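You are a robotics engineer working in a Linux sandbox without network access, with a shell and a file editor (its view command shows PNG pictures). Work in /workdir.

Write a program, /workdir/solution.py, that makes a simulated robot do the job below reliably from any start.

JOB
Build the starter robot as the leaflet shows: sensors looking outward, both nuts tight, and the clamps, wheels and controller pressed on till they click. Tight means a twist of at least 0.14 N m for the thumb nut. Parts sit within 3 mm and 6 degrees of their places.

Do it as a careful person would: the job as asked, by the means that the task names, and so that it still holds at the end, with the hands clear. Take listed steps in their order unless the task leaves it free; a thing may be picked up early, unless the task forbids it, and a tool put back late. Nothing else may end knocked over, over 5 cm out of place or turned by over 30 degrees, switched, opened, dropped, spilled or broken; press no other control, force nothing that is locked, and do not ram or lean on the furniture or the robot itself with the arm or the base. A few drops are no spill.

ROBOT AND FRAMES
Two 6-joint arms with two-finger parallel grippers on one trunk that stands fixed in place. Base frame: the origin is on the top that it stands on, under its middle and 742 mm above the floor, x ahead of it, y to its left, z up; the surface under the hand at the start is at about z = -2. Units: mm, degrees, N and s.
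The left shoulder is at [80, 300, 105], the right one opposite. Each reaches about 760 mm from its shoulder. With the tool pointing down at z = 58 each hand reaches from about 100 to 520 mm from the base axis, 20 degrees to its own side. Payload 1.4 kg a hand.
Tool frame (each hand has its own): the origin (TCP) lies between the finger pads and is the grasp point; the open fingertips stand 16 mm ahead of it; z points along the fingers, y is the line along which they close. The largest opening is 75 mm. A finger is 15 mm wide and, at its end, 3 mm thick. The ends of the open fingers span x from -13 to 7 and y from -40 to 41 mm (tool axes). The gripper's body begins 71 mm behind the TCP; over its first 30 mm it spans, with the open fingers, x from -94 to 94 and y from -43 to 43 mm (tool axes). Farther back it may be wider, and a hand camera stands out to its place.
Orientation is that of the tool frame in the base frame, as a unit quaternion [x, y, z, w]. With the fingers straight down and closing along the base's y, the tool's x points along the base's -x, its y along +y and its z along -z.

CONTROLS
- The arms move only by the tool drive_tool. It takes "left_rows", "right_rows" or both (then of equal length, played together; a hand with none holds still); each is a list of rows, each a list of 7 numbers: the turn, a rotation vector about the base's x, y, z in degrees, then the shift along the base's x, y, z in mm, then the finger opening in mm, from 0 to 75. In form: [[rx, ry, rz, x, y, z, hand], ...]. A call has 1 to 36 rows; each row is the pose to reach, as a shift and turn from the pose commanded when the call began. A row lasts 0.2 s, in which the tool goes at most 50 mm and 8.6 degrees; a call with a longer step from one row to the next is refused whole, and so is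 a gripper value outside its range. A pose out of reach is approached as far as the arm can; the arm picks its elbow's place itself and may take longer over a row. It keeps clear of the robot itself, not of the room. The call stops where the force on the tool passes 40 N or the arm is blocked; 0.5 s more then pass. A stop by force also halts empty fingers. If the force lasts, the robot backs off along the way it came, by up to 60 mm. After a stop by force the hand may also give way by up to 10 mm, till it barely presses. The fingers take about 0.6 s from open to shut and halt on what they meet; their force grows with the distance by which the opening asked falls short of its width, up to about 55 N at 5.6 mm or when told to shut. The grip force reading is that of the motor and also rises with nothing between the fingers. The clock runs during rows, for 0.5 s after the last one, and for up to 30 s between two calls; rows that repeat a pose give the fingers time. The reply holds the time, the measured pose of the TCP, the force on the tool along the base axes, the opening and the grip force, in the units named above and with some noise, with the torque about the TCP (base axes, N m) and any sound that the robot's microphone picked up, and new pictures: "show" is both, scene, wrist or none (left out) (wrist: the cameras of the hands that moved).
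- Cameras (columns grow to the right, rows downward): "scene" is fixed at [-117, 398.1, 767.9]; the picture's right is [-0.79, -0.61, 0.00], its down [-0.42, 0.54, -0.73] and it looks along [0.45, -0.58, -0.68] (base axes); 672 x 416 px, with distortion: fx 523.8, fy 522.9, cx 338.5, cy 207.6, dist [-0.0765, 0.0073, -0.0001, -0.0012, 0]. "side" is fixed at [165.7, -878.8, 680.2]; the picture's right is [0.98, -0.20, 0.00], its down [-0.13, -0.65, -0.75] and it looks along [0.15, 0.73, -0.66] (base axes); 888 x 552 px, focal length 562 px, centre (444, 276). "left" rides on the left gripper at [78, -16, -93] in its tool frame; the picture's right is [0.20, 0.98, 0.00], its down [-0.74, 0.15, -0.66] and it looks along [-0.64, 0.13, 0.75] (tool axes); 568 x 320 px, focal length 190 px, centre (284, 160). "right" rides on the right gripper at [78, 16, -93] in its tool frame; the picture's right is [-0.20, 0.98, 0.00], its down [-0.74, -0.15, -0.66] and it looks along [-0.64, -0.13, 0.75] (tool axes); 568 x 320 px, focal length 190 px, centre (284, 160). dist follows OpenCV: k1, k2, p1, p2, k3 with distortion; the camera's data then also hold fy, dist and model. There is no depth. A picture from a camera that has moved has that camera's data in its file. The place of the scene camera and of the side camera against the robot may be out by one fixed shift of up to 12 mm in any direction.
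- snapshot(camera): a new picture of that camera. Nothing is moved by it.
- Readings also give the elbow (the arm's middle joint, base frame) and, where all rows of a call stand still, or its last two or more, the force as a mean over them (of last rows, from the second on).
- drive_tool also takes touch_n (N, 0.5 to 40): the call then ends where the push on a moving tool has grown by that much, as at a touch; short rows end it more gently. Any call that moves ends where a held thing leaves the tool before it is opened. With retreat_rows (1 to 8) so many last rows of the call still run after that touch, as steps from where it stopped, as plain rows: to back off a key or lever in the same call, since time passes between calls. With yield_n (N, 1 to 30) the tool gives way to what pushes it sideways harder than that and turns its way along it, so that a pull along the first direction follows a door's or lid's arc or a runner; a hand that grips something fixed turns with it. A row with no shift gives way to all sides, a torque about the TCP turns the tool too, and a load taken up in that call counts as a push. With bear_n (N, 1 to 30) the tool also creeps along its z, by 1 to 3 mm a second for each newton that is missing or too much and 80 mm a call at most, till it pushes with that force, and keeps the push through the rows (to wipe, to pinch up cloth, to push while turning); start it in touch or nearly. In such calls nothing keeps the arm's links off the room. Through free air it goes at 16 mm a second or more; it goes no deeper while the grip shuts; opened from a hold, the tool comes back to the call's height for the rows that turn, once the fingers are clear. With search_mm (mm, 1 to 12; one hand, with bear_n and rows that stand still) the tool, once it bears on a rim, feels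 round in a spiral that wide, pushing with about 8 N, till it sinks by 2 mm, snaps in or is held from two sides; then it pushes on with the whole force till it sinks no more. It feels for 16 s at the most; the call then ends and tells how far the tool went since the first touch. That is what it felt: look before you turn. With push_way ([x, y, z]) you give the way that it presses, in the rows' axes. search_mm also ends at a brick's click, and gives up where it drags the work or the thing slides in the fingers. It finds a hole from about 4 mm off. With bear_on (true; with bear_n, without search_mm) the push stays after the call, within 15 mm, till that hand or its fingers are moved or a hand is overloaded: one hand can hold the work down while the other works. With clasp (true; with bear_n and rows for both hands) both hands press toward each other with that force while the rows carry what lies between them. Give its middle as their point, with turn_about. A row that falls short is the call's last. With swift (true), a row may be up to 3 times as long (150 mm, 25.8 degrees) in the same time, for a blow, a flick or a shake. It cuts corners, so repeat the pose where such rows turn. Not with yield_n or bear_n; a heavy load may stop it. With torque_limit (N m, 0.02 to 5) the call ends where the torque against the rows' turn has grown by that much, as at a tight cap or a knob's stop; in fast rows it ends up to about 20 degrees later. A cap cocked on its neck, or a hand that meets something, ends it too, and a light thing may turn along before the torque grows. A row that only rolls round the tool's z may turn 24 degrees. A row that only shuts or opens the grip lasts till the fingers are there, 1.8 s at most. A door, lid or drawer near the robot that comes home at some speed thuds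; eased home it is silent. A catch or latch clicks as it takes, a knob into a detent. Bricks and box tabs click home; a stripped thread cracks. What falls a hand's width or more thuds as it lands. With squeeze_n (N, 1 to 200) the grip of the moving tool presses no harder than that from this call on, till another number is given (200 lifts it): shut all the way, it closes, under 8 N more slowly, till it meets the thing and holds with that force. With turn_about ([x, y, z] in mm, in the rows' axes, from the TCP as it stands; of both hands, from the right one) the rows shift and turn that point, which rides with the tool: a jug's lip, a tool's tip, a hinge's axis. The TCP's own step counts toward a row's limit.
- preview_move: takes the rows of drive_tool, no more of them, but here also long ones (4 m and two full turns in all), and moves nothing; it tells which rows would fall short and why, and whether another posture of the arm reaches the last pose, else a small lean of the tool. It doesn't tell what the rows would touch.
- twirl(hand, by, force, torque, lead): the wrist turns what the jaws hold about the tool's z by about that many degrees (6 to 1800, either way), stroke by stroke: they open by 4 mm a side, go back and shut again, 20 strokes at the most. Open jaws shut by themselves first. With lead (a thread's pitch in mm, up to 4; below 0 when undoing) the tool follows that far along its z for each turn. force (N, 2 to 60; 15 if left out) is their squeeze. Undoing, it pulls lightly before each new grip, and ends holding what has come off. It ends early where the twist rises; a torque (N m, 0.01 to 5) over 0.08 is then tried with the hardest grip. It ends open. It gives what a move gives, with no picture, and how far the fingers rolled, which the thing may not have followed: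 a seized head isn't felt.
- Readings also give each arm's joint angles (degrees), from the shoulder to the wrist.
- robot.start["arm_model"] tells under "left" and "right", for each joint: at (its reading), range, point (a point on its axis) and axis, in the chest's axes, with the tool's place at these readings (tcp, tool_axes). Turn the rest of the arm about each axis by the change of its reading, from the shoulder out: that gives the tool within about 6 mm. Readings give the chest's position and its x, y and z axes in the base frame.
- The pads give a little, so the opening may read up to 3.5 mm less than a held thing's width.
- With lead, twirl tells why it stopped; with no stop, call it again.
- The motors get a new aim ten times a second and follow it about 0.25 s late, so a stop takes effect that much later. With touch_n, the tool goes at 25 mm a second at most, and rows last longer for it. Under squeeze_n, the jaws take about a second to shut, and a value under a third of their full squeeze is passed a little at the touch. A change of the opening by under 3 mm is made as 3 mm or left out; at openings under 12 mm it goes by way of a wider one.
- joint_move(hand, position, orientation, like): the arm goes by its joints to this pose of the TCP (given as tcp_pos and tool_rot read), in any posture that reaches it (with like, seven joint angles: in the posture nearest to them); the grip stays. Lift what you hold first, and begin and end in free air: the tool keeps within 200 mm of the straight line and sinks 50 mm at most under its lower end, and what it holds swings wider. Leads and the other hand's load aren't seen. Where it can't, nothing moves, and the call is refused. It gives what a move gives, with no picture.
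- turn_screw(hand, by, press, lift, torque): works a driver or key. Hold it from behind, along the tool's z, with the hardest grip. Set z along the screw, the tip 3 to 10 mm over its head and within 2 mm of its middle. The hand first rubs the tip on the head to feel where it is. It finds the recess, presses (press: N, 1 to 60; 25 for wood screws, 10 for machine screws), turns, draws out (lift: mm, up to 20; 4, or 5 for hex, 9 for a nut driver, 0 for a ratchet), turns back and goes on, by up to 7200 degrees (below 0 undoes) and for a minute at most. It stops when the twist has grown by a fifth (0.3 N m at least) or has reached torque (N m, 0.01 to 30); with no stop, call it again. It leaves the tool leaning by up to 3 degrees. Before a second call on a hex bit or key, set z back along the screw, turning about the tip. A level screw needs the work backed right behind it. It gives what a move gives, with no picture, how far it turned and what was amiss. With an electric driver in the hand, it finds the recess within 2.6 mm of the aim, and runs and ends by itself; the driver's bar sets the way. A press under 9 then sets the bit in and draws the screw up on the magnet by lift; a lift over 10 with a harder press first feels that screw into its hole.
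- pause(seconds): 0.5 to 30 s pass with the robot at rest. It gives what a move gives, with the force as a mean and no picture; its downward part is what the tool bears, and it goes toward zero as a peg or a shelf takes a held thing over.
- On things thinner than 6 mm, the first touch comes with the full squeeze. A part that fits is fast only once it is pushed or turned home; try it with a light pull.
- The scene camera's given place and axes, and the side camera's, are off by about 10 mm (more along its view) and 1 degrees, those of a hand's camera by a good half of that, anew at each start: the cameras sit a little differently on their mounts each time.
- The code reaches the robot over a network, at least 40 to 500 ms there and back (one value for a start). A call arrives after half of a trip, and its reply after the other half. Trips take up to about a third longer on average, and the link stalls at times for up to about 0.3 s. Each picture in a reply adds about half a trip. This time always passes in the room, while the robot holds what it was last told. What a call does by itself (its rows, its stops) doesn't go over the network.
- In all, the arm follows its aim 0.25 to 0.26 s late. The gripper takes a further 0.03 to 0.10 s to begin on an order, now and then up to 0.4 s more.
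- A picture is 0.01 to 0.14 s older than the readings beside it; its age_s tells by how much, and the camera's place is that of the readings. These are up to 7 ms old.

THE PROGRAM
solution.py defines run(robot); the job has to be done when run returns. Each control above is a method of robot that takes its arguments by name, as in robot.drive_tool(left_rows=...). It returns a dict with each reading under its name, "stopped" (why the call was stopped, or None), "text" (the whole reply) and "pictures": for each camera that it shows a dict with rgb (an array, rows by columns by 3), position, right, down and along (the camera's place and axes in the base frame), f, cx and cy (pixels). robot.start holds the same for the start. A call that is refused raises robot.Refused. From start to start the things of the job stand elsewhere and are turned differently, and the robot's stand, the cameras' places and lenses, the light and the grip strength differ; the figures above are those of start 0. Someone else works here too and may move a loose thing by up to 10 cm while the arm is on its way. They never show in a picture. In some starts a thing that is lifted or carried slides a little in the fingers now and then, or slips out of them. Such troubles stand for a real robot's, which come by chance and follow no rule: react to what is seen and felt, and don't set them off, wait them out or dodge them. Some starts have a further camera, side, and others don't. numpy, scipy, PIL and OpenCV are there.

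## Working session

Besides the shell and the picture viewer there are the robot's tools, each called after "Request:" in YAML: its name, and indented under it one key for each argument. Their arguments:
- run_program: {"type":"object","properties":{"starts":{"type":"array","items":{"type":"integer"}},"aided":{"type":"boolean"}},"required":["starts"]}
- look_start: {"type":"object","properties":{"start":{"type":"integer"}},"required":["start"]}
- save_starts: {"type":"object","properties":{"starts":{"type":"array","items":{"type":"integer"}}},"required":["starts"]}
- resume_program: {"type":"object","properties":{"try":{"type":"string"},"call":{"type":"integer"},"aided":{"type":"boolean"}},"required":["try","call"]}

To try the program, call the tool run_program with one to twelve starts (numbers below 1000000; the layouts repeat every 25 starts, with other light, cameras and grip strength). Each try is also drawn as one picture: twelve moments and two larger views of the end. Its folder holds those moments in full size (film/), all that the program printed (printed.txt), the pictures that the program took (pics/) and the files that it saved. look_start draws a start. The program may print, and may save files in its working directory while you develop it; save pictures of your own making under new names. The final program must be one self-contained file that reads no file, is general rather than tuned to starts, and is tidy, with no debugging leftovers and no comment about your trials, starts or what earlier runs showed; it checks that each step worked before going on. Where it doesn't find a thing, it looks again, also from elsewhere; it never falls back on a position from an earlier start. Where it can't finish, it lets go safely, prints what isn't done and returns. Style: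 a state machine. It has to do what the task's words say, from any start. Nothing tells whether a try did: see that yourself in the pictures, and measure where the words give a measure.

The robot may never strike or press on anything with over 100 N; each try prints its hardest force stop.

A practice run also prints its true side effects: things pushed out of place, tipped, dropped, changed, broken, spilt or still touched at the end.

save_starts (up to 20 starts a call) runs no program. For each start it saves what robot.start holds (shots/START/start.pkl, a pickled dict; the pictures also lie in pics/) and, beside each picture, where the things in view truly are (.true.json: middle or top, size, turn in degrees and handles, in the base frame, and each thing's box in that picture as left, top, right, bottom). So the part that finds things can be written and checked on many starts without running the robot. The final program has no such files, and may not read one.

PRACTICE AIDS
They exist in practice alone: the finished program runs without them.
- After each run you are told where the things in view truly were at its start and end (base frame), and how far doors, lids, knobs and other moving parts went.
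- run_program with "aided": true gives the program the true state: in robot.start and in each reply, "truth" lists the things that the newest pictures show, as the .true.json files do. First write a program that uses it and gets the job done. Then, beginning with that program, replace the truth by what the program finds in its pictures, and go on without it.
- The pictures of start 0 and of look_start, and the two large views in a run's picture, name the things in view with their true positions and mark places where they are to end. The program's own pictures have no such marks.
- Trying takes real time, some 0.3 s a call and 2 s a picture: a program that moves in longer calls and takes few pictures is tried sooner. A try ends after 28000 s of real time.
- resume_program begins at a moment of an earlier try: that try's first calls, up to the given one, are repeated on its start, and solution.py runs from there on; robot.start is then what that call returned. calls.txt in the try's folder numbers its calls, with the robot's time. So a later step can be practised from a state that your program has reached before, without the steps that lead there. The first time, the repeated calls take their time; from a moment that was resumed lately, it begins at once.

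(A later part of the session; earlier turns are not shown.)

```bash
cd /workdir; ls; ls src exp dev; wc -l src/*.py dev/*.py; ls runs | tail -20
```

```text
ba.py
dev
ed.py
exp
fing.py
leaf.pkl
lg.py
mk.sh
montage.py
pics
runs
shots
shp.py
solution.py
src
start0
t_a.py
t_arm.py
t_c1.py
t_chas.py
t_det.py
t_det2.py
t_det3.py
t_ekf.py
t_ekf2.py
t_ekf3.py
t_fing.py
t_geo.py
t_leaf.py
t_map.py
t_plan.py
t_sv.py
t_v.py
t_v2.py
tl.py
v.py
dev:
aid.py
rec.py

exp:
b1.py
base.py
leaf.py
low.py
orbit.py
s1.py
s2.py
steps.py
sv.py
touch.py

src:
a_geometry.py
b_solids.py
c_shapes.py
d_picture.py
e_world.py
f_kit.py
g_arms.py
h_room.py
i_eyes.py
ia_leaflet.py
ia_spotting.py
ib_survey.py
j_plans.py
k_skills.py
  161 src/a_geometry.py
  125 src/b_solids.py
   69 src/c_shapes.py
  180 src/d_picture.py
   83 src/e_world.py
  110 src/f_kit.py
  101 src/g_arms.py
  158 src/h_room.py
   79 src/i_eyes.py
   44 src/ia_leaflet.py
  126 src/ia_spotting.py
  180 src/ib_survey.py
  162 src/j_plans.py
  155 src/k_skills.py
   58 dev/aid.py
   23 dev/rec.py
 1814 total
015_start8
016_start8
017_start8
018_start8
019_start8
020_start0
020_start14
020_start17
020_start2
020_start21
020_start9
021_start11
021_start14
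021_start17
021_start2
021_start6
021_start9
022_start11
022_start19
022_start6
```

```bash
cd /workdir; cat src/a_geometry.py src/b_solids.py src/c_shapes.py
```

```text
import collections
import contextlib
import functools
import itertools
import re
from dataclasses import dataclass, field

import cv2
import numpy as np
from scipy import ndimage
from scipy.spatial import ConvexHull, KDTree
from scipy.spatial.transform import Rotation

# ------------------------------------------------------------------ poses (4 x 4, mm and degrees)

HANDS = ("left", "right")
RAD = np.pi / 180


def shift(x=0.0, y=0.0, z=0.0):
    pose = np.eye(4)
    pose[:3, 3] = x, y, z
    return pose


def turn(x=0.0, y=0.0, z=0.0):
    """The turn by a rotation vector."""
    pose = np.eye(4)
    pose[:3, :3] = cv2.Rodrigues(np.array([x, y, z], float) * RAD)[0]
    return pose


def inv(pose):
    out = np.eye(4)
    out[:3, :3] = pose[:3, :3].T
    out[:3, 3] = -pose[:3, :3].T @ pose[:3, 3]
    return out


def to_pose(step):
    """The pose for six numbers: a rotation vector, then a shift."""
    return shift(*step[3:]) @ turn(*step[:3])


def to_step(pose):
    return np.r_[Rotation.from_matrix(pose[:3, :3]).as_rotvec(degrees=True), pose[:3, 3]]


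def carry(pose, points):
    return np.asarray(points, float) @ pose[:3, :3].T + pose[:3, 3]


def length(vector):
    return np.sqrt(np.einsum("...i,...i", vector, vector))


def unit(vector):
    return np.asarray(vector, float) / np.maximum(length(vector), 1e-9)[..., None]


def wrap(angle):
    return (angle + 180) % 360 - 180


def yaw_of(pose):
    return np.arctan2(pose[1, 0], pose[0, 0]) / RAD


def between(a, b, share):
    """The pose that share of the way from a to b."""
    return a @ to_pose(to_step(inv(a) @ b) * share)


def apart(a, b):
    """The turn and the shift from a to b, in the axes that both are given in."""
    return np.r_[to_step(b @ inv(a))[:3], b[:3, 3] - a[:3, 3]]


def moved(pose, step):
    """The pose turned about its own origin and shifted, in the axes that it is given in."""
    return shift(*pose[:3, 3]) @ to_pose(step) @ shift(*-pose[:3, 3]) @ pose


def restep(pose):
    """The matrix that turns a small step of a frame into the step of what rides on it at pose."""
    back, (x, y, z) = pose[:3, :3].T, pose[:3, 3]
    matrix = np.zeros((6, 6))
    matrix[:3, :3] = matrix[3:, 3:] = back
    matrix[3:, :3] = back @ [[0, z, -y], [-z, 0, x], [y, -x, 0]] * RAD
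    return matrix


SAME = np.eye(4)
DOWN = turn(y=180)

# ------------------------------------------------------------------ arm kinematics

BASE = {"left": np.array([60.0, 300.0, 105.0]), "right": np.array([60.0, -300.0, 105.0])}
LINKS = ((0, 0, 0), (20, 0, 0), (0, 0, 264), (-60, 0, 245), (0, 0, 74.05), (0, 0, 0))
AXES = (2, 1, 1, 1, 0, 2)
FLANGE = np.array([44.0, 0.0, 166.3])
LOWEST = np.array([-148.0, -88, 14, -88, -88, -118])
HIGHEST = np.array([148.0, 118, 175, 88, 88, 118])


def joint_frames(hand, joints):
    """The frames of the six joints and of the tool."""
    pose, frames = shift(*BASE[hand]), []
    for link, axis, angle in zip(LINKS, AXES, joints):
        pose = pose @ shift(*link) @ turn(*(np.eye(3)[axis] * angle))
        frames.append(pose)
    return frames + [pose @ shift(*FLANGE)]


def forward(hand, joints):
    return joint_frames(hand, joints)[-1]


def inverse(hand, pose):
    """The joint angles for one or many tool poses; beyond the reach the elbow's angle falls under its range."""
    x, y, z = np.moveaxis(pose[..., :3, 3] - pose[..., :3, :3] @ FLANGE - BASE[hand], -1, 0)
    swing = np.arctan2(y, x)
    cos, sin = np.cos(swing)[..., None], np.sin(swing)[..., None]
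    ahead, aside = cos * pose[..., 0, :3] + sin * pose[..., 1, :3], cos * pose[..., 1, :3] - sin * pose[..., 0, :3]
    pitch = np.arctan2(ahead[..., 2], pose[..., 2, 2]) % (2 * np.pi)
    side = -np.arcsin(np.clip(aside[..., 2], -1, 1))
    roll = np.arctan2(aside[..., 0], aside[..., 1])
    out = np.hypot(x, y) - LINKS[1][0] - LINKS[4][2] * np.sin(pitch)
    up = z - LINKS[4][2] * np.cos(pitch)
    upper, fore = LINKS[2][2], np.hypot(LINKS[3][0], LINKS[3][2])
    cosine = (out ** 2 + up ** 2 - upper ** 2 - fore ** 2) / (2 * upper * fore)
    bend = np.arccos(np.clip(cosine, -1, 1))
    shoulder = np.arctan2(out, up) - np.arctan2(fore * np.sin(bend), upper + fore * np.cos(bend))
    elbow = bend - np.arctan2(LINKS[3][0], LINKS[3][2]) - np.maximum(cosine - 1, 0)
    return np.stack([swing, shoulder, elbow, pitch - shoulder - elbow, side, roll], -1) / RAD


def gravity_torques(frames):
    """Roughly what the arm's weight puts on each joint, in N m."""
    masses = ((1, 1.3, (frames[1][:3, 3] + frames[2][:3, 3]) / 2), (2, 1.0, (frames[2][:3, 3] + frames[3][:3, 3]) / 2),
              (3, 0.8, frames[4][:3, 3]), (5, 0.8, carry(frames[5], (10, 0, 70))))
    torques = np.zeros(6)
    for index, (frame, axis) in enumerate(zip(frames, AXES)):
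        moment = sum(mass * (place - frame[:3, 3]) for link, mass, place in masses if link >= index)
        torques[index] = 0.00981 * (moment[0] * frame[1, axis] - moment[1] * frame[0, axis])
    return torques


def joint_room(joints):
    """How many degrees the joint nearest to its end has left."""
    return np.minimum(joints - LOWEST, HIGHEST - joints).min(-1)


def postures_between(hand, start, goal, pace):
    """Postures evenly spaced in the joints, so that the tool goes about pace mm from one to the next."""
    poses = [forward(hand, joints) for joints in np.linspace(start, goal, 7)]
    steps = np.array([to_step(inv(a) @ b) for a, b in zip(poses, poses[1:])])
    count = int(6 * max(length(steps[:, 3:]).max(), 5.8 * length(steps[:, :3]).max()) / pace) + 1
    return list(np.linspace(start, goal, count + 1)[1:])


# ------------------------------------------------------------------ solids made of convex pieces


def box(xs, ys, zs, colour):
    return prism([(xs[0], ys[0]), (xs[1], ys[0]), (xs[1], ys[1]), (xs[0], ys[1])], zs, colour)


def prism(outline, zs, colour):
    return np.array([[(x, y, z) for x, y in outline] for z in zs], float), colour


def cone(x, y, radii, zs, colour, sides=16):
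    angles = np.arange(sides) * 2 * np.pi / sides
    return np.array([np.c_[x + radius * np.cos(angles), y + radius * np.sin(angles), np.full(sides, z)]
                     for radius, z in zip(radii, zs)]), colour


def rod(x, y, radius, zs, colour, sides=16):
    return cone(x, y, (radius, radius), zs, colour, sides)


def ball(x, y, z, radius, colour):
    bands = np.array([(-70, -25), (-25, 25), (25, 70)]) * RAD
    return [cone(x, y, radius * np.cos(band), z + radius * np.sin(band), colour, 8) for band in bands]


def rim(half_x, half_y, wall, zs, colour):
    """Four walls round a rectangular pocket."""
    long = (-half_x - wall, half_x + wall)
    return ([box(long, (s * half_y, s * (half_y + wall)), zs, colour) for s in (-1, 1)] +
            [box((s * half_x, s * (half_x + wall)), (-half_y, half_y), zs, colour) for s in (-1, 1)])


def placed(pose, pieces):
    return [(carry(pose, rings), colour) for rings, colour in pieces]


def paired(pieces):
    """The pieces and their mirror image in x."""
    return pieces + placed(np.diag([-1.0, 1, 1, 1]), pieces)


class Solid:
    """A shape of convex pieces, each spanned between two rings of corners, with its faces and edges."""

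    def __init__(self, pieces):
        self.pieces = pieces
        normals, offsets, colours, edges, pairs, self.first = [], [], [], [], [], [0]
        for (low, high), colour in pieces:
            count, first = len(low), self.first[-1]
            low_next, high_next = np.roll(low, -1, 0), np.roll(high, -1, 0)
            ways = unit(np.vstack([np.cross(high_next - low, high - low_next),
                                   np.cross(low, low_next).sum(0), np.cross(high, high_next).sum(0)]))
            middles = np.vstack([(low + low_next + high + high_next) / 4, low.mean(0), high.mean(0)])
            ways *= np.sign(((middles - middles[-2:].mean(0)) * ways).sum(1))[:, None]
            sides = first + np.arange(count)
            normals.append(ways)
            offsets.append((ways * middles).sum(1))
            colours += [colour] * (count + 2)
            edges += [np.stack(ends, 1) for ends in ((low, low_next), (high, high_next), (low, high))]
            pairs += [np.c_[sides, np.full(count, first + count)], np.c_[sides, np.full(count, first + count + 1)],
                      np.c_[sides, np.roll(sides, 1)]]
            self.first.append(first + count + 2)
        self.normals, self.offsets, self.colours = np.vstack(normals), np.hstack(offsets), np.array(colours)
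        self.edges, self.pairs = np.vstack(edges), np.vstack(pairs)
        self.sharp = (self.normals[self.pairs[:, 0]] * self.normals[self.pairs[:, 1]]).sum(1) < 0.6
        self.corners = np.vstack([rings.reshape(-1, 3) for rings, _ in pieces])
        self.first_corner = np.cumsum([0] + [rings.size // 3 for rings, _ in pieces[:-1]])
        self.low, self.high = self.corners.min(0), self.corners.max(0)
        self.middle = (self.low + self.high) / 2
        self.radius = length(self.corners - self.middle).max()

    def cast(self, pose, rays):
        """For rays (x, y, 1) of a camera that sees the solid at pose: 1 / depth and the face met."""
        nearness, faces = np.zeros(len(rays)), np.zeros(len(rays), int)
        corners = carry(pose, self.corners)
        flat = corners[:, :2] / np.maximum(corners[:, 2:], 1e-3)
        some = np.flatnonzero(((rays[:, :2] > flat.min(0)) & (rays[:, :2] < flat.max(0))).all(1))
        if not len(some):
            return nearness, faces
        xs, ys = rays[some, 0], rays[some, 1]
        normals = self.normals @ pose[:3, :3].T
        offsets = self.offsets + normals @ pose[:3, 3] + 1e-9
        planes = normals / offsets[:, None]
        lows, highs = np.minimum.reduceat(flat, self.first_corner), np.maximum.reduceat(flat, self.first_corner)
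        for first, last, low, high in zip(self.first, self.first[1:], lows, highs):
            inside = some[(xs > low[0]) & (xs < high[0]) & (ys > low[1]) & (ys < high[1])]
            front = offsets[first:last] < 0
            if len(inside) and front.any():
                meets = planes[first:last] @ rays[inside].T
                entry = meets[front].min(0)
                hit = entry > np.maximum(meets[~front].max(0), nearness[inside])
                nearness[inside[hit]] = entry[hit]
                faces[inside[hit]] = first + np.flatnonzero(front)[meets[front][:, hit].argmin(0)]
        return nearness, faces

    def outline(self, pose, step):
        """Points every step (in ray units) on the edges that face the camera: their edge and share of it."""
        front = self.offsets + self.normals @ (pose[:3, :3].T @ pose[:3, 3]) < 0
        one, other = front[self.pairs].T
        ends = carry(pose, self.edges)
        shown = np.flatnonzero(((one != other) | (one & self.sharp)) & (ends[:, :, 2].min(1) > 5))
        flat = ends[shown, :, :2] / ends[shown, :, 2:]
        run = np.r_[0, np.cumsum(np.minimum(length(flat[:, 1] - flat[:, 0]), 3))]
        marks = np.arange(step / 2, run[-1], step)
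        index = np.searchsorted(run, marks) - 1
        return shown[index], (marks - run[index]) / np.diff(run)[index]

    def on_edges(self, edges, shares):
        return self.edges[edges, 0] + shares[:, None] * (self.edges[edges, 1] - self.edges[edges, 0])

    def skeleton(self, step):
        """Points every step along all edges."""
        counts = np.ceil(length(self.edges[:, 1] - self.edges[:, 0]) / step).astype(int)
        points = self.on_edges(np.repeat(np.arange(len(counts)), counts), np.hstack([np.arange(n) / n for n in counts]))
        return np.unique(points.round(1), axis=0)

    def distance(self, points, limit):
        """How near the nearest of the points comes, up to limit; under 0 inside."""
        near = points[((points > self.low - limit) & (points < self.high + limit)).all(1)]
        if not len(near):
            return limit
        return min(np.maximum.reduceat(self.normals @ near.T - self.offsets[:, None], self.first[:-1]).min(), limit)


# ------------------------------------------------------------------ the shapes of the kit, as they lie on the table

BLUE, NAVY, GREEN, RED = (0.25, 0.5, 1.0), (0.27, 0.3, 0.62), (0.2, 0.72, 0.36), (1.1, 0.2, 0.24)
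ORANGE, YELLOW, BRASS, BRONZE = (1.25, 0.62, 0.22), (1.3, 1.05, 0.2), (1.0, 0.74, 0.26), (0.62, 0.47, 0.17)
WHITE, CREAM, STEEL, GLINT = (1.3, 1.3, 1.3), (1.25, 1.23, 1.15), (0.9, 0.9, 0.92), (1.9, 1.9, 1.9)
GREY, DARK, BLACK, SPOKES = (0.62, 0.62, 0.6), (0.33, 0.33, 0.35), (0.24, 0.23, 0.24), (1.25, 0.98, 0.85)

PLATE = 12.2
AXLE = 27.5
POSTS = ((26.1, 6.5), (-26.1, 6.5), (33.05, 48.55), (-33.05, 48.55))
SLOTS = (shift(0, -52.55), shift(32.05, -42.5) @ turn(z=45), shift(-32.05, -42.5) @ turn(z=-45))
ALONG_X = turn(y=90)

CHASSIS = Solid(paired([rod(*POSTS[2], 5, (0, PLATE - 3.5), DARK, 6)]) + placed(shift(z=PLATE), [
    prism([(-45.9, 59.5), (-45.9, -43.5), (-29.9, -59.5), (29.9, -59.5), (45.9, -43.5), (45.9, 59.5)], (-3.5, 0), BLUE),
    box((-5.75, 5.75), (AXLE - 11.05, AXLE + 11.05), (0, 9.5), BLUE),
    *placed(shift(y=-17.45), rim(22.5, 11.5, 2.3, (0, 4.3), BLUE)),
    *[piece for slot in SLOTS for piece in placed(slot, rim(7.2, 2.75, 2.6, (0, 7.9), BLUE))],
    *paired([*[box(xs, (AXLE + side * 8.4, AXLE + side * 11.15), (0, 6.8), BLUE)
               for xs in ((5.75, 16.4), (31.6, 45.5)) for side in (-1, 1)],
             box((42.4, 45.5), (AXLE - 8.4, AXLE + 8.4), (0, 5.1), BLUE),
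             rod(*POSTS[0], 2.2, (0, 29), STEEL, 10), cone(*POSTS[0], (2.2, 1.3), (29, 31), STEEL, 10),
             rod(*POSTS[2], 2.4, (0, 35), STEEL, 10), cone(*POSTS[2], (2.4, 1.5), (35, 37.3), STEEL, 10)])]))
MOTOR = Solid(placed(shift(z=8) @ ALONG_X, [
    box((-7.2, 7.2), (-7.2, 7.2), (-18.2, -16.2), BLACK), box((-7.5, 7.5), (-7.5, 7.5), (-16.2, 3.4), STEEL),
    box((-8, 8), (-8, 8), (3.4, 18.1), BRASS), rod(0, 0, 1.4, (18.1, 33), GLINT, 8)]))
CLAMP = Solid([box((-9.4, -6.5), (-11.45, 11.45), (0, 13.8), ORANGE),
               *[box((-6.5, 9.4), (side * 8.35, side * 11.45), (0, 13.8), ORANGE) for side in (-1, 1)]])
WHEEL = Solid(placed(shift(z=24) @ ALONG_X, [
    rod(0, 0, 20, (-5.4, 5.4), BLACK, 24), rod(0, 0, 16, (-5.9, 0), CREAM, 24), rod(0, 0, 16, (0, 5.9), SPOKES, 24),
    rod(0, 0, 2.8, (-5.92, -5.9), DARK, 12)]))
BATTERY = Solid([box((-21.9, 21.9), (-11, 11), (0, 15), YELLOW), box((-17, 17), (-8, 8), (15, 15.02), WHITE)])
SENSOR = Solid([box((-7, 7), (-2.5, 2.5), (0, 8), BLACK), box((-9, 9), (-3.9, 3.9), (8, 28), BLACK),
                box((-8.8, 8.8), (3.9, 4.1), (8.2, 27.8), GREEN),
                *ball(4.5, -5.9, 18.6, 3.4, RED), *ball(-4.5, -5.9, 18.6, 3.4, WHITE)])
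SPACER = Solid([rod(0, 0, 6, (0, 23.9), CREAM), rod(0, 0, 2.9, (23.9, 23.92), GREY, 12)])
DECK = Solid([box((-41.9, 41.9), (-27.9, 27.9), (12, 14), GREEN), prism([(-5.5, -20.2), (0, -26.8), (5.5, -20.2)], (14, 14.02), WHITE),
              *paired([box((4.8, 10.4), (-17.4, 17.4), (14, 21.6), BLACK), box((20.7, 32.8), (-6.9, 5.2), (14, 15.1), DARK),
                       rod(37.2, -2, 2.5, (14, 19.6), STEEL, 10),
                       *[rod(x, y - AXLE, radius, (14, top), colour, 12) for x, y in POSTS[::2]
                         for radius, top, colour in ((4.85, 14.02, BRONZE), (2.8, 14.04, GREY))]])])
NUT = Solid([rod(0, 0, 5.8, (0, 5.6), BRONZE), rod(0, 0, 11, (5.6, 15), BRASS, 20), rod(0, 0, 2.5, (15, 15.02), BLACK, 12)])
CONTROLLER = Solid([box((-10, 10), (-18.5, 18.5), (7, 8.6), NAVY), box((-6.8, 6.8), (-12.8, 4.5), (8.6, 17.6), STEEL),
                    box((-4, 4), (13, 18.8), (8.6, 11.8), WHITE), *paired([box((7, 8.2), (-15, 15), (0, 7), BRONZE)])])
STRIP = Solid([box((-70, 70), (-18, 18), (0, 2), WHITE),
               *[piece for x in (-52, 0, 52) for piece in placed(shift(x), rim(7.8, 3, 2.6, (2, 8), WHITE))]])
WHEEL_STAND = Solid([box((-18, 18), (-24, 24), (0, 3), WHITE), box((-9, 9), (-16, 16), (3, 12), WHITE)])
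DECK_STAND = Solid([rod(0, 0, 42, (0, 12), WHITE)])
LEAFLET = Solid([(np.array([[(x, 0, 0), (x, 190, 0), (x, 152, 264)] for x in (-214, 214)], float), CREAM)])

# ------------------------------------------------------------------ the gripper, in the tool's frame

MOUNTS = {"left": to_pose([-34.2, -28.0, 74.85, 78.2, -15.5, -92.3]), "right": to_pose([-29.45, -36.05, 96.8, 78.8, 15.9, -93.4])}
FINGER_RINGS = np.array([[(front, inner, z), (front - 0.04 * (outer - inner), outer, z), (back, outer, z), (back, inner, z)]
                         for z, front, back, inner, outer in ((16, 6.15, -5.05, -0.1, 2.85), (-10.9, 6.58, -30.07, 0.85, 7.4),
                                                              (-53.1, 7.18, -69.32, 4.1, 24.9), (-60.9, 7.29, -76.57, 4.7, 24.85))])


def fingers(gap):
    finger = placed(shift(y=gap / 2), [(FINGER_RINGS[index:index + 2], DARK) for index in range(3)])
    return Solid(finger + placed(np.diag([1.0, -1, 1, 1]), finger))


def housing(hand, gap):
    side = 1 if hand == "left" else -1
    return Solid([box((-88, -6), (-48, 48), (-100, -63), DARK),
                  box((-18, 13), (side * (gap / 2 + 29), side * (gap / 2 - 30)), (-75, -55), DARK)])
```

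```bash
cd /workdir; cat src/d_picture.py src/e_world.py src/f_kit.py
```

```text
# ------------------------------------------------------------------ matching solids with a picture

OPPONENT = np.array([[1 / 3, 1 / 3, 1 / 3], [1, -1, 0], [0.5, 0.5, -1]], np.float32)


def tones(colours):
    """Log brightness, red against green and yellow against blue."""
    return np.log(colours + 0.06) @ OPPONENT.T


class Picture:
    """A camera's picture, freed of distortion and scaled so that the table is about (1, 1, 1)."""

    def __init__(self, data):
        some = data["rgb"][::3, ::3].reshape(-1, 3).astype(float)
        pale = some[np.argsort(2 * some.min(1) - some.max(1))[len(some) * 3 // 5:]]
        white = np.maximum(np.median(pale, 0), 20)
        self.rgb = (data["rgb"] / white).astype(np.float32)
        self.f, self.centre = data["f"], np.array([data["cx"], data["cy"]]) - 0.5
        if "dist" in data:
            lens = np.array([[self.f, 0, self.centre[0]], [0, self.f, self.centre[1]], [0, 0, 1]])
            self.rgb = cv2.undistort(self.rgb, lens, np.array(data["dist"], float))
        self.size = np.array(self.rgb.shape[1::-1])

    def project(self, points):
        return points[..., :2] / np.maximum(points[..., 2:], 1e-3) * self.f + self.centre

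    def rays(self, pixels):
        return np.c_[(pixels - self.centre) / self.f, np.ones(len(pixels))]

    def holds(self, pixels, margin=2):
        return ((pixels > margin) & (pixels < self.size - 1 - margin)).all(-1)

    def sample(self, pixels):
        return cv2.remap(self.rgb, pixels.astype(np.float32), None, cv2.INTER_CUBIC, borderMode=cv2.BORDER_REPLICATE)


def render(scene, rays, up):
    """What the rays meet among (solid, pose) pairs: its index or -1, its depth and its shaded colour."""
    nearest, owner, colour = np.full(len(rays), 1e-4), np.full(len(rays), -1), np.ones((len(rays), 3))
    for index, (solid, pose) in enumerate(scene):
        nearness, faces = solid.cast(pose, rays)
        hit = np.flatnonzero(nearness > nearest)
        light = 0.62 + solid.normals[faces[hit]] @ (pose[:3, :3].T @ (0.28 * up - (0, 0, 0.13)))
        nearest[hit], owner[hit], colour[hit] = nearness[hit], index, solid.colours[faces[hit]] * light[:, None]
    return owner, 1 / nearest, colour


class Match:
    """The edges that one solid of a scene should show, and the edges that the picture has near them."""

    PITCH = 0.5

    def __init__(self, picture, scene, index, up, reach, spacing=2.0):
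        solid, pose = scene[index]
        self.picture, self.reach = picture, reach
        edges, shares = solid.outline(pose, spacing / picture.f)
        points = solid.on_edges(edges, shares)
        seen = carry(pose, points)
        pixels = picture.project(seen)
        along = unit(picture.project(carry(pose, solid.on_edges(edges, shares + 0.01))) - pixels)
        across = along[:, ::-1] * (1, -1)
        owner, depth, colour = render(scene, picture.rays(np.vstack([pixels + k * across for k in (-0.05, 0.05, -0.9, 0.9)])), up)
        owner, depth, colour = owner.reshape(4, -1), depth.reshape(4, -1), tones(colour).reshape(4, -1, 3)
        contrast = (colour[3] - colour[2]) * (1, 2, 2)
        hidden = ((depth[2:] < seen[:, 2] - 4) & (owner[2:] != index)).any(0) | (depth[:2].min(0) < seen[:, 2] - 0.8)
        keep = ~hidden & picture.holds(pixels) & (length(contrast) > 0.1) & (length(colour[1] - colour[0]) > 0.05)
        self.count = int(keep.sum())
        self.edges, self.shares = edges[keep], shares[keep]
        self.points, self.pixels, self.across = points[keep], pixels[keep], across[keep]
        self.offsets, self.strengths = np.zeros((self.count, 1)), np.zeros((self.count, 1))
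        self.trust = np.clip(length(contrast[keep]) / 0.8, 0.3, 1) * spacing / 2
        if self.count:
            self.find_edges(along[keep], contrast[keep])

    def find_edges(self, along, contrast):
        """The strongest steps of colour across each edge point, weighed by their likeness to the one expected."""
        steps = np.arange(-self.reach - 2, self.reach + 2.1, self.PITCH)
        line = self.pixels[:, None] + steps[:, None] * self.across[:, None]
        profile = np.maximum(sum(self.picture.sample(line + k * along[:, None]) for k in (-1, 0, 1)) / 3, 0)
        slope = length(profile[:, 4:-2] - profile[:, 2:-4])
        tone = tones(profile)
        change = (tone[:, 7:-1] - tone[:, 1:-7]) * (1, 2, 2)
        before, here, after = slope[:, :-2], slope[:, 1:-1], slope[:, 2:]
        clear = (here / (0.03 + 0.05 * profile[:, 4:-4].mean(2))) ** 2
        expected = length(contrast)[:, None]
        agreement = (change * contrast[:, None]).sum(2) / expected / np.maximum(length(change), 0.4 * expected)
        doubt = np.clip(0.6 - 0.8 * expected, 0.03, 1)
        strength = clear / (1 + clear) * (doubt + (1 - doubt) * np.clip(agreement, 0, 1) ** 2)
        strength *= (here > before) & (here >= after)
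        strength *= here / np.maximum(ndimage.maximum_filter1d(here * (strength > 0.3), 11, axis=1), here + 1e-6)
        places = steps[4:-4] + self.PITCH * (after - before) / np.maximum(2 * (2 * here - before - after), 1e-6)
        best = np.argsort(-strength, axis=1)[:, :2 + int(self.reach) // 2]
        self.offsets = np.clip(np.take_along_axis(places, best, 1), -self.reach, self.reach)
        self.strengths = np.take_along_axis(strength, best, 1)

    def moved(self, pose):
        """How far across itself each edge point lies with the solid at pose, and how that follows the pose."""
        seen = carry(pose, self.points)
        moves = ((self.picture.project(seen) - self.pixels) * self.across).sum(1)
        pull = np.c_[self.across, -(self.across * seen[:, :2]).sum(1) / seen[:, 2]] * (self.picture.f / seen[:, 2:])
        pull = pull @ pose[:3, :3]
        return moves, np.c_[np.cross(self.points, pull) * RAD, pull]

    def pull(self, pose, blur):
        """The normal equations (6 x 6 and 6) for a step of the pose, in its own frame, toward the edges."""
        moves, slopes = self.moved(pose)
        misses = self.offsets - moves[:, None]
        shares = self.strengths * np.exp(-0.5 * (misses / blur) ** 2)
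        shares *= (self.trust / (shares.sum(1) + 0.15) / (0.7 + blur ** 2))[:, None]
        return (slopes.T * shares.sum(1)) @ slopes, slopes.T @ (shares * misses).sum(1)

    def votes(self, moves, blur):
        """The summed support for each row of moves of the edge points."""
        steps = np.arange(-self.reach - 1, self.reach + 1.1, self.PITCH)
        table = (self.strengths[:, None] * np.exp(-0.5 * ((self.offsets[:, None] - steps[:, None]) / blur) ** 2)).max(2)
        table[:, [0, -1]] = 0
        cells = np.clip(np.rint((moves - steps[0]) / self.PITCH).astype(int), 0, len(steps) - 1)
        return table[np.arange(self.count), cells] @ self.trust

    def support(self, pose, blur=0.8):
        """The share of the edges that the picture bears out with the solid at pose: of all, and in the weakest direction."""
        misses = self.offsets - self.moved(pose)[0][:, None]
        borne = (self.strengths * np.exp(-0.5 * (misses / blur) ** 2)).max(1) * self.trust
        facing = np.cos(np.arctan2(*self.across.T) - np.arange(0, 180, 15)[:, None] * RAD) ** 4
        return borne.sum() / (self.trust.sum() + 1), (facing @ borne / (facing @ self.trust + 0.3)).min()


@dataclass
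class Sighting:
    """A solid's pose in a camera, the share of its edges that was seen, and what they tell of a step of that pose."""
    pose: np.ndarray
    support: float = 0.0
    weakest: float = 0.0
    count: int = 0
    weight: np.ndarray = None
    pull: np.ndarray = None


def sight(picture, scene, index, up, doubt):
    """Fits one solid of the scene to the picture, from a pose that is known up to the covariance doubt."""
    scene = list(scene)
    solid, guess = scene[index]
    pose, firmness = guess, np.linalg.inv(doubt + np.eye(6) * 1e-4)
    middle = carry(pose, solid.middle)
    slide = picture.f / middle[2] * np.c_[np.eye(2), -middle[:2] / middle[2]] @ pose[:3, :3] @ restep(shift(*solid.middle))[3:]
    scatter = slide @ doubt @ slide.T + np.eye(2) * 0.1
    stages = [(5, (1.8, 1.4, 1.1)), (3, (0.9, 0.7, 0.6, 0.6))]
    if np.trace(scatter) > 2:
        reach = int(min(3 * np.sqrt(np.trace(scatter)) + 2, 30))
        match = Match(picture, scene, index, up, reach)
        if match.count < 8:
            return Sighting(pose)
        moves = np.mgrid[-reach:reach + 1:1.3, -reach:reach + 1:1.3].reshape(2, -1).T
        blur = np.clip(np.sqrt(np.trace(doubt[:3, :3])) * RAD * solid.radius * picture.f / middle[2], 1.2, 3)
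        oddness = (moves @ np.linalg.inv(scatter) * moves).sum(1)
        move = moves[(match.votes(moves @ match.across.T, blur) / (1 + oddness / 30)).argmax()]
        pose = pose @ to_pose(doubt @ slide.T @ np.linalg.solve(scatter, move))
        stages = [(9, (3.5, 3, 2.5))] * int(blur > 1.5) + stages
    for reach, blurs in stages:
        scene[index] = solid, pose
        match = Match(picture, scene, index, up, reach)
        if match.count < 8:
            return Sighting(pose)
        for blur in blurs:
            weight, pull = match.pull(pose, blur)
            pose = pose @ to_pose(np.linalg.solve(weight + firmness, pull + firmness @ to_step(inv(pose) @ guess)))
    weight, pull = match.pull(pose, 0.6)
    soften = np.linalg.inv(np.eye(6) + weight @ shape_doubt(solid, pose))
    return Sighting(pose, *match.support(pose), match.count, soften @ weight, soften @ pull)


def shape_doubt(solid, pose):
    """The covariance that slightly wrong edges leave in a fitted pose, however many of them are seen."""
    share = 0.2 / solid.radius
    depth = np.r_[0, 0, 0, share * (solid.middle - inv(pose)[:3, 3])]
    about = restep(shift(*-solid.middle))
    return about @ np.diag([(share / RAD) ** 2] * 3 + [0.1 ** 2] * 3) @ about.T + np.outer(depth, depth)


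# ------------------------------------------------------------------ where the tools and the things truly are

OFFSETS, SAG, STAND, SEATING, DRIFT = np.arange(30).reshape(5, 6)
ARM_SPREAD = np.ravel([(0.8, 1.0, 1.2, 1.8, 1.5, 4.5), (0.01, 0.04, 0.05, 0.3, 0.35, 0.01), (0.9, 0.9, 0.01, 3.5, 3.5, 2.5),
                       (0.2, 0.2, 0.01, 0.25, 0.15, 0.5), (0.15, 0.15, 0.15, 0.35, 0.35, 0.35)])
USUAL_SAG = np.array([0, 0.03, 0.04, 0.75, 0.8, 0])
USUAL_TORQUES = np.array([0, 7, 5, 0, 0, 0])
FIRST = {"left": 0, "right": len(ARM_SPREAD)}
TABLE = 2 * len(ARM_SPREAD)


class World:
    """A Kalman filter over the errors of the arms' readings, the table's height and each thing's x, y and yaw."""

    def __init__(self):
        self.state = np.r_[np.zeros(TABLE), -2.0]
        self.cov = np.diag(np.r_[ARM_SPREAD, ARM_SPREAD, 5.0] ** 2)

    @property
    def table(self):
        return self.state[TABLE]

    def new_place(self):
        self.state, self.cov = np.pad(self.state, (0, 3)), np.pad(self.cov, (0, 3))
        return np.arange(len(self.state) - 3, len(self.state))

    def put(self, place, pose, spread):
        """Forgets what was known of a place and starts it anew."""
        self.state[place] = pose[0, 3], pose[1, 3], yaw_of(pose)
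        self.cov[place], self.cov[:, place] = 0, 0
        self.loosen(place, spread)

    def loosen(self, place, spread):
        self.cov[place, place] += np.square(spread)

    def pose(self, place):
        x, y, yaw = self.state[place]
        return shift(x, y, self.table) @ turn(z=yaw)

    def travel(self, hand, degrees):
        """The part of an arm's error that depends on its posture fades as its joints move."""
        drift, kept = FIRST[hand] + DRIFT, 0.97 * np.exp(-degrees / 60)
        self.state[drift] *= kept
        self.cov[drift] *= kept
        self.cov[:, drift] *= kept
        self.cov[drift, drift] += (1 - kept ** 2) * ARM_SPREAD[DRIFT] ** 2

    def errors(self, hand, joints):
        """The errors of the joints, of the arm's stand and of the tool's seat at these readings."""
        state = self.state[FIRST[hand]:]
        torques = gravity_torques(joint_frames(hand, joints)) - USUAL_TORQUES
        return (state[OFFSETS] + (USUAL_SAG + state[SAG]) * torques,
                shift(*BASE[hand]) @ to_pose(state[STAND]) @ shift(*-BASE[hand]), to_pose(state[SEATING] + state[DRIFT]))

    def tool(self, hand, joints):
        off, stand, seat = self.errors(hand, joints)
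        return stand @ forward(hand, joints + off) @ seat

    def joints(self, hand, pose):
        """What the joints read with the tool truly at pose."""
        off, stand, seat = self.errors(hand, inverse(hand, pose))
        return inverse(hand, inv(stand) @ pose @ inv(seat)) - off

    def slopes(self, hand, joints, place, pose):
        """How the state steps a thing at pose, which rides on place, against the tool."""
        slopes, first = np.zeros((6, len(self.state))), FIRST[hand]
        frames = joint_frames(hand, joints + self.errors(hand, joints)[0])
        axes = -np.array([restep(inv(frame) @ pose)[:, axis] for frame, axis in zip(frames, AXES)]).T
        slopes[:, first + OFFSETS], slopes[:, first + SAG] = axes, axes * (gravity_torques(frames) - USUAL_TORQUES)
        slopes[:, first + STAND] = -restep(shift(*-BASE[hand]) @ pose)
        slopes[:, first + SEATING] = slopes[:, first + DRIFT] = -restep(inv(frames[-1]) @ pose)
        slopes[:, np.r_[place, TABLE]] = restep(inv(shift(*self.pose(place)[:3, 3])) @ pose)[:, [3, 4, 2, 5]]
        return slopes

    def learn(self, slopes, weight, pull):
        """Takes in normal equations for a step that follows the state by slopes."""
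        cross = self.cov @ slopes.T
        gain = cross @ np.linalg.inv(np.eye(len(pull)) + weight @ slopes @ cross)
        self.state = self.state + gain @ pull
        self.cov = self.cov - gain @ weight @ cross.T
        self.cov = (self.cov + self.cov.T) / 2


# ------------------------------------------------------------------ the kit: how its parts lie, are held and go together

PAD = 10.0


@dataclass(eq=False)
class Pinch:
    """Where the pads take a part: they close along the frame's y, and the hand comes from its z if it can."""
    frame: np.ndarray
    width: float
    cost: float = 0.0


@dataclass(eq=False)
class Grasp:
    """A pinch and the tool's pose for it, in the part's frame."""
    pinch: Pinch
    tool: np.ndarray


@dataclass(eq=False)
class Kind:
    name: str
    count: int
    solid: Solid
    colours: list = field(default_factory=list)
    pinches: list = field(default_factory=list)
    twins: list = field(default_factory=lambda: [SAME])
    falls: list = field(default_factory=list)
    leans: dict = field(default_factory=lambda: {0: 0})

    def __post_init__(self):
        self.skeleton = self.solid.skeleton(3 if self.solid.radius < 100 else self.solid.radius / 12)
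        self.rests = [SAME] + [shift(*-carry(fall, self.solid.middle)[:2], -carry(fall, self.solid.corners)[:, 2].min()) @ fall
                               for fall in self.falls]
        self.grasps = [Grasp(pinch, pinch.frame @ turn(z=flip) @ turn(y=tilt) @ DOWN @ shift(z=-PAD))
                       for pinch in self.pinches for flip in (0, 180) for tilt in np.arange(-180, 180, 11.25)]

    def stands(self):
        """The rests in which the part may be put down, each with the leans from which it tips back into it."""
        return [(self.rests[index], np.arange(-lean, lean + 1, 11.25)) for index, lean in self.leans.items()]

    def turned(self, pose):
        """By how many degrees a pose in the part's frame differs from the nearest of its twins."""
        return np.arccos(min(max(np.trace(pose @ twin) for twin in self.twins) / 2 - 1, 1)) / RAD

    def period(self, rest):
        """The turn on the table after which a part that rests like this looks the same."""
        return 360 / sum((rest @ twin @ inv(rest))[2, 2] > 0.999 for twin in self.twins)


@dataclass(eq=False)
class Seat:
    """A part's pose on the chassis, how far from it the two first meet, and along which way."""
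    kind: Kind
    pose: np.ndarray
    entry: float
    clicks: bool = False
    way: tuple = (0, 0, 1)


@dataclass(eq=False)
class Thing:
    """A thing rides at offset on a place of the world, or in the tool of the arm that holds it."""
    kind: Kind
    place: np.ndarray
    offset: np.ndarray
    seat: Seat = None
    belief: float = 0.0
    lead: float = 0.0

    @property
    def sure(self):
        """Whether enough views agree that it is there, and on the way it lies."""
        return self.belief >= 1.5 and self.lead >= 0.2


def spins(axis, count, height=0.0):
    return [shift(z=height) @ turn(**{axis: 360 * index / count}) @ shift(z=-height) for index in range(count)]


ACROSS = turn(z=90)
KINDS = {kind.name: kind for kind in (
    Kind("chassis", 1, CHASSIS, [BLUE], [Pinch(shift(0, POSTS[0][1], PLATE + 23) @ ACROSS, 56.5)]),
    Kind("motor", 2, MOTOR, [BRASS, BRONZE], [Pinch(shift(0, 0, 14.5), 16)], spins("x", 4, 8)),
    Kind("clamp", 2, CLAMP, [ORANGE], [Pinch(shift(x, 0, 6.9) @ turn(y=-90), 23) for x in (-4, -8.8)], spins("x", 2, 6.9), [turn(y=90), turn(y=-90), turn(x=90)],
         {0: 0, 1: 22.5}),
    Kind("wheel", 2, WHEEL, [BLACK], [Pinch(shift(z=24), 40), Pinch(shift(z=38) @ ACROSS, 12, 30)], spins("x", 24, 24), [turn(y=90), turn(y=-90)]),
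    Kind("battery", 1, BATTERY, [YELLOW], [Pinch(shift(z=12), 22), Pinch(shift(z=12) @ ACROSS, 44, 10)], spins("z", 2), [turn(x=90), turn(x=180)]),
    Kind("sensor", 3, SENSOR, [BLACK, GREEN, RED], [Pinch(shift(z=20) @ ACROSS, 18)], falls=[turn(x=-93), turn(x=70), turn(y=90), turn(y=-90)]),
    Kind("spacer", 4, SPACER, [CREAM], [Pinch(shift(z=21), 12)], spins("z", 24), [turn(x=90)]),
    Kind("deck", 1, DECK, [GREEN], [Pinch(shift(z=21.5) @ ACROSS, 21)], falls=[SAME]),
    Kind("nut", 2, NUT, [BRASS], [Pinch(shift(z=11), 22)], spins("z", 24), [turn(x=180), turn(x=90)]),
    Kind("controller", 1, CONTROLLER, [NAVY], [Pinch(shift(0, -3, 15.8) @ ACROSS, 13.6)], falls=[turn(y=180), turn(y=110), turn(y=-110)]),
    Kind("strip", 1, STRIP, [WHITE], twins=spins("z", 2)),
    Kind("wheel stand", 2, WHEEL_STAND), Kind("deck stand", 1, DECK_STAND), Kind("leaflet", 1, LEAFLET))}

SIDES = ((1, SAME), (-1, turn(z=180)))
SEATS = [Seat(KINDS[name], shift(z=PLATE) @ pose, *rest) for name, pose, *rest in (
    *[("motor", shift(24 * side, AXLE) @ facing, 9.5) for side, facing in SIDES],
    *[("clamp", shift(24 * side, AXLE, 9.6) @ turn(y=90) @ shift(z=-6.9), 16, True) for side, _ in SIDES],
    *[("wheel", shift(53 * side, AXLE, -16) @ facing, 10, True, (side, 0, 0)) for side, facing in SIDES],
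    ("battery", shift(y=-17.5), 4.3),
    *[("sensor", slot, 7.9) for slot in SLOTS],
    *[("spacer", shift(x, y), 37 if y > AXLE else 30.7) for x, y in POSTS],
    ("deck", shift(0, AXLE, 12), 12),
    *[("nut", shift(x, y, 26), 10) for x, y in POSTS[2:]],
    ("controller", shift(0, AXLE, 26.6), 7, True))]
```

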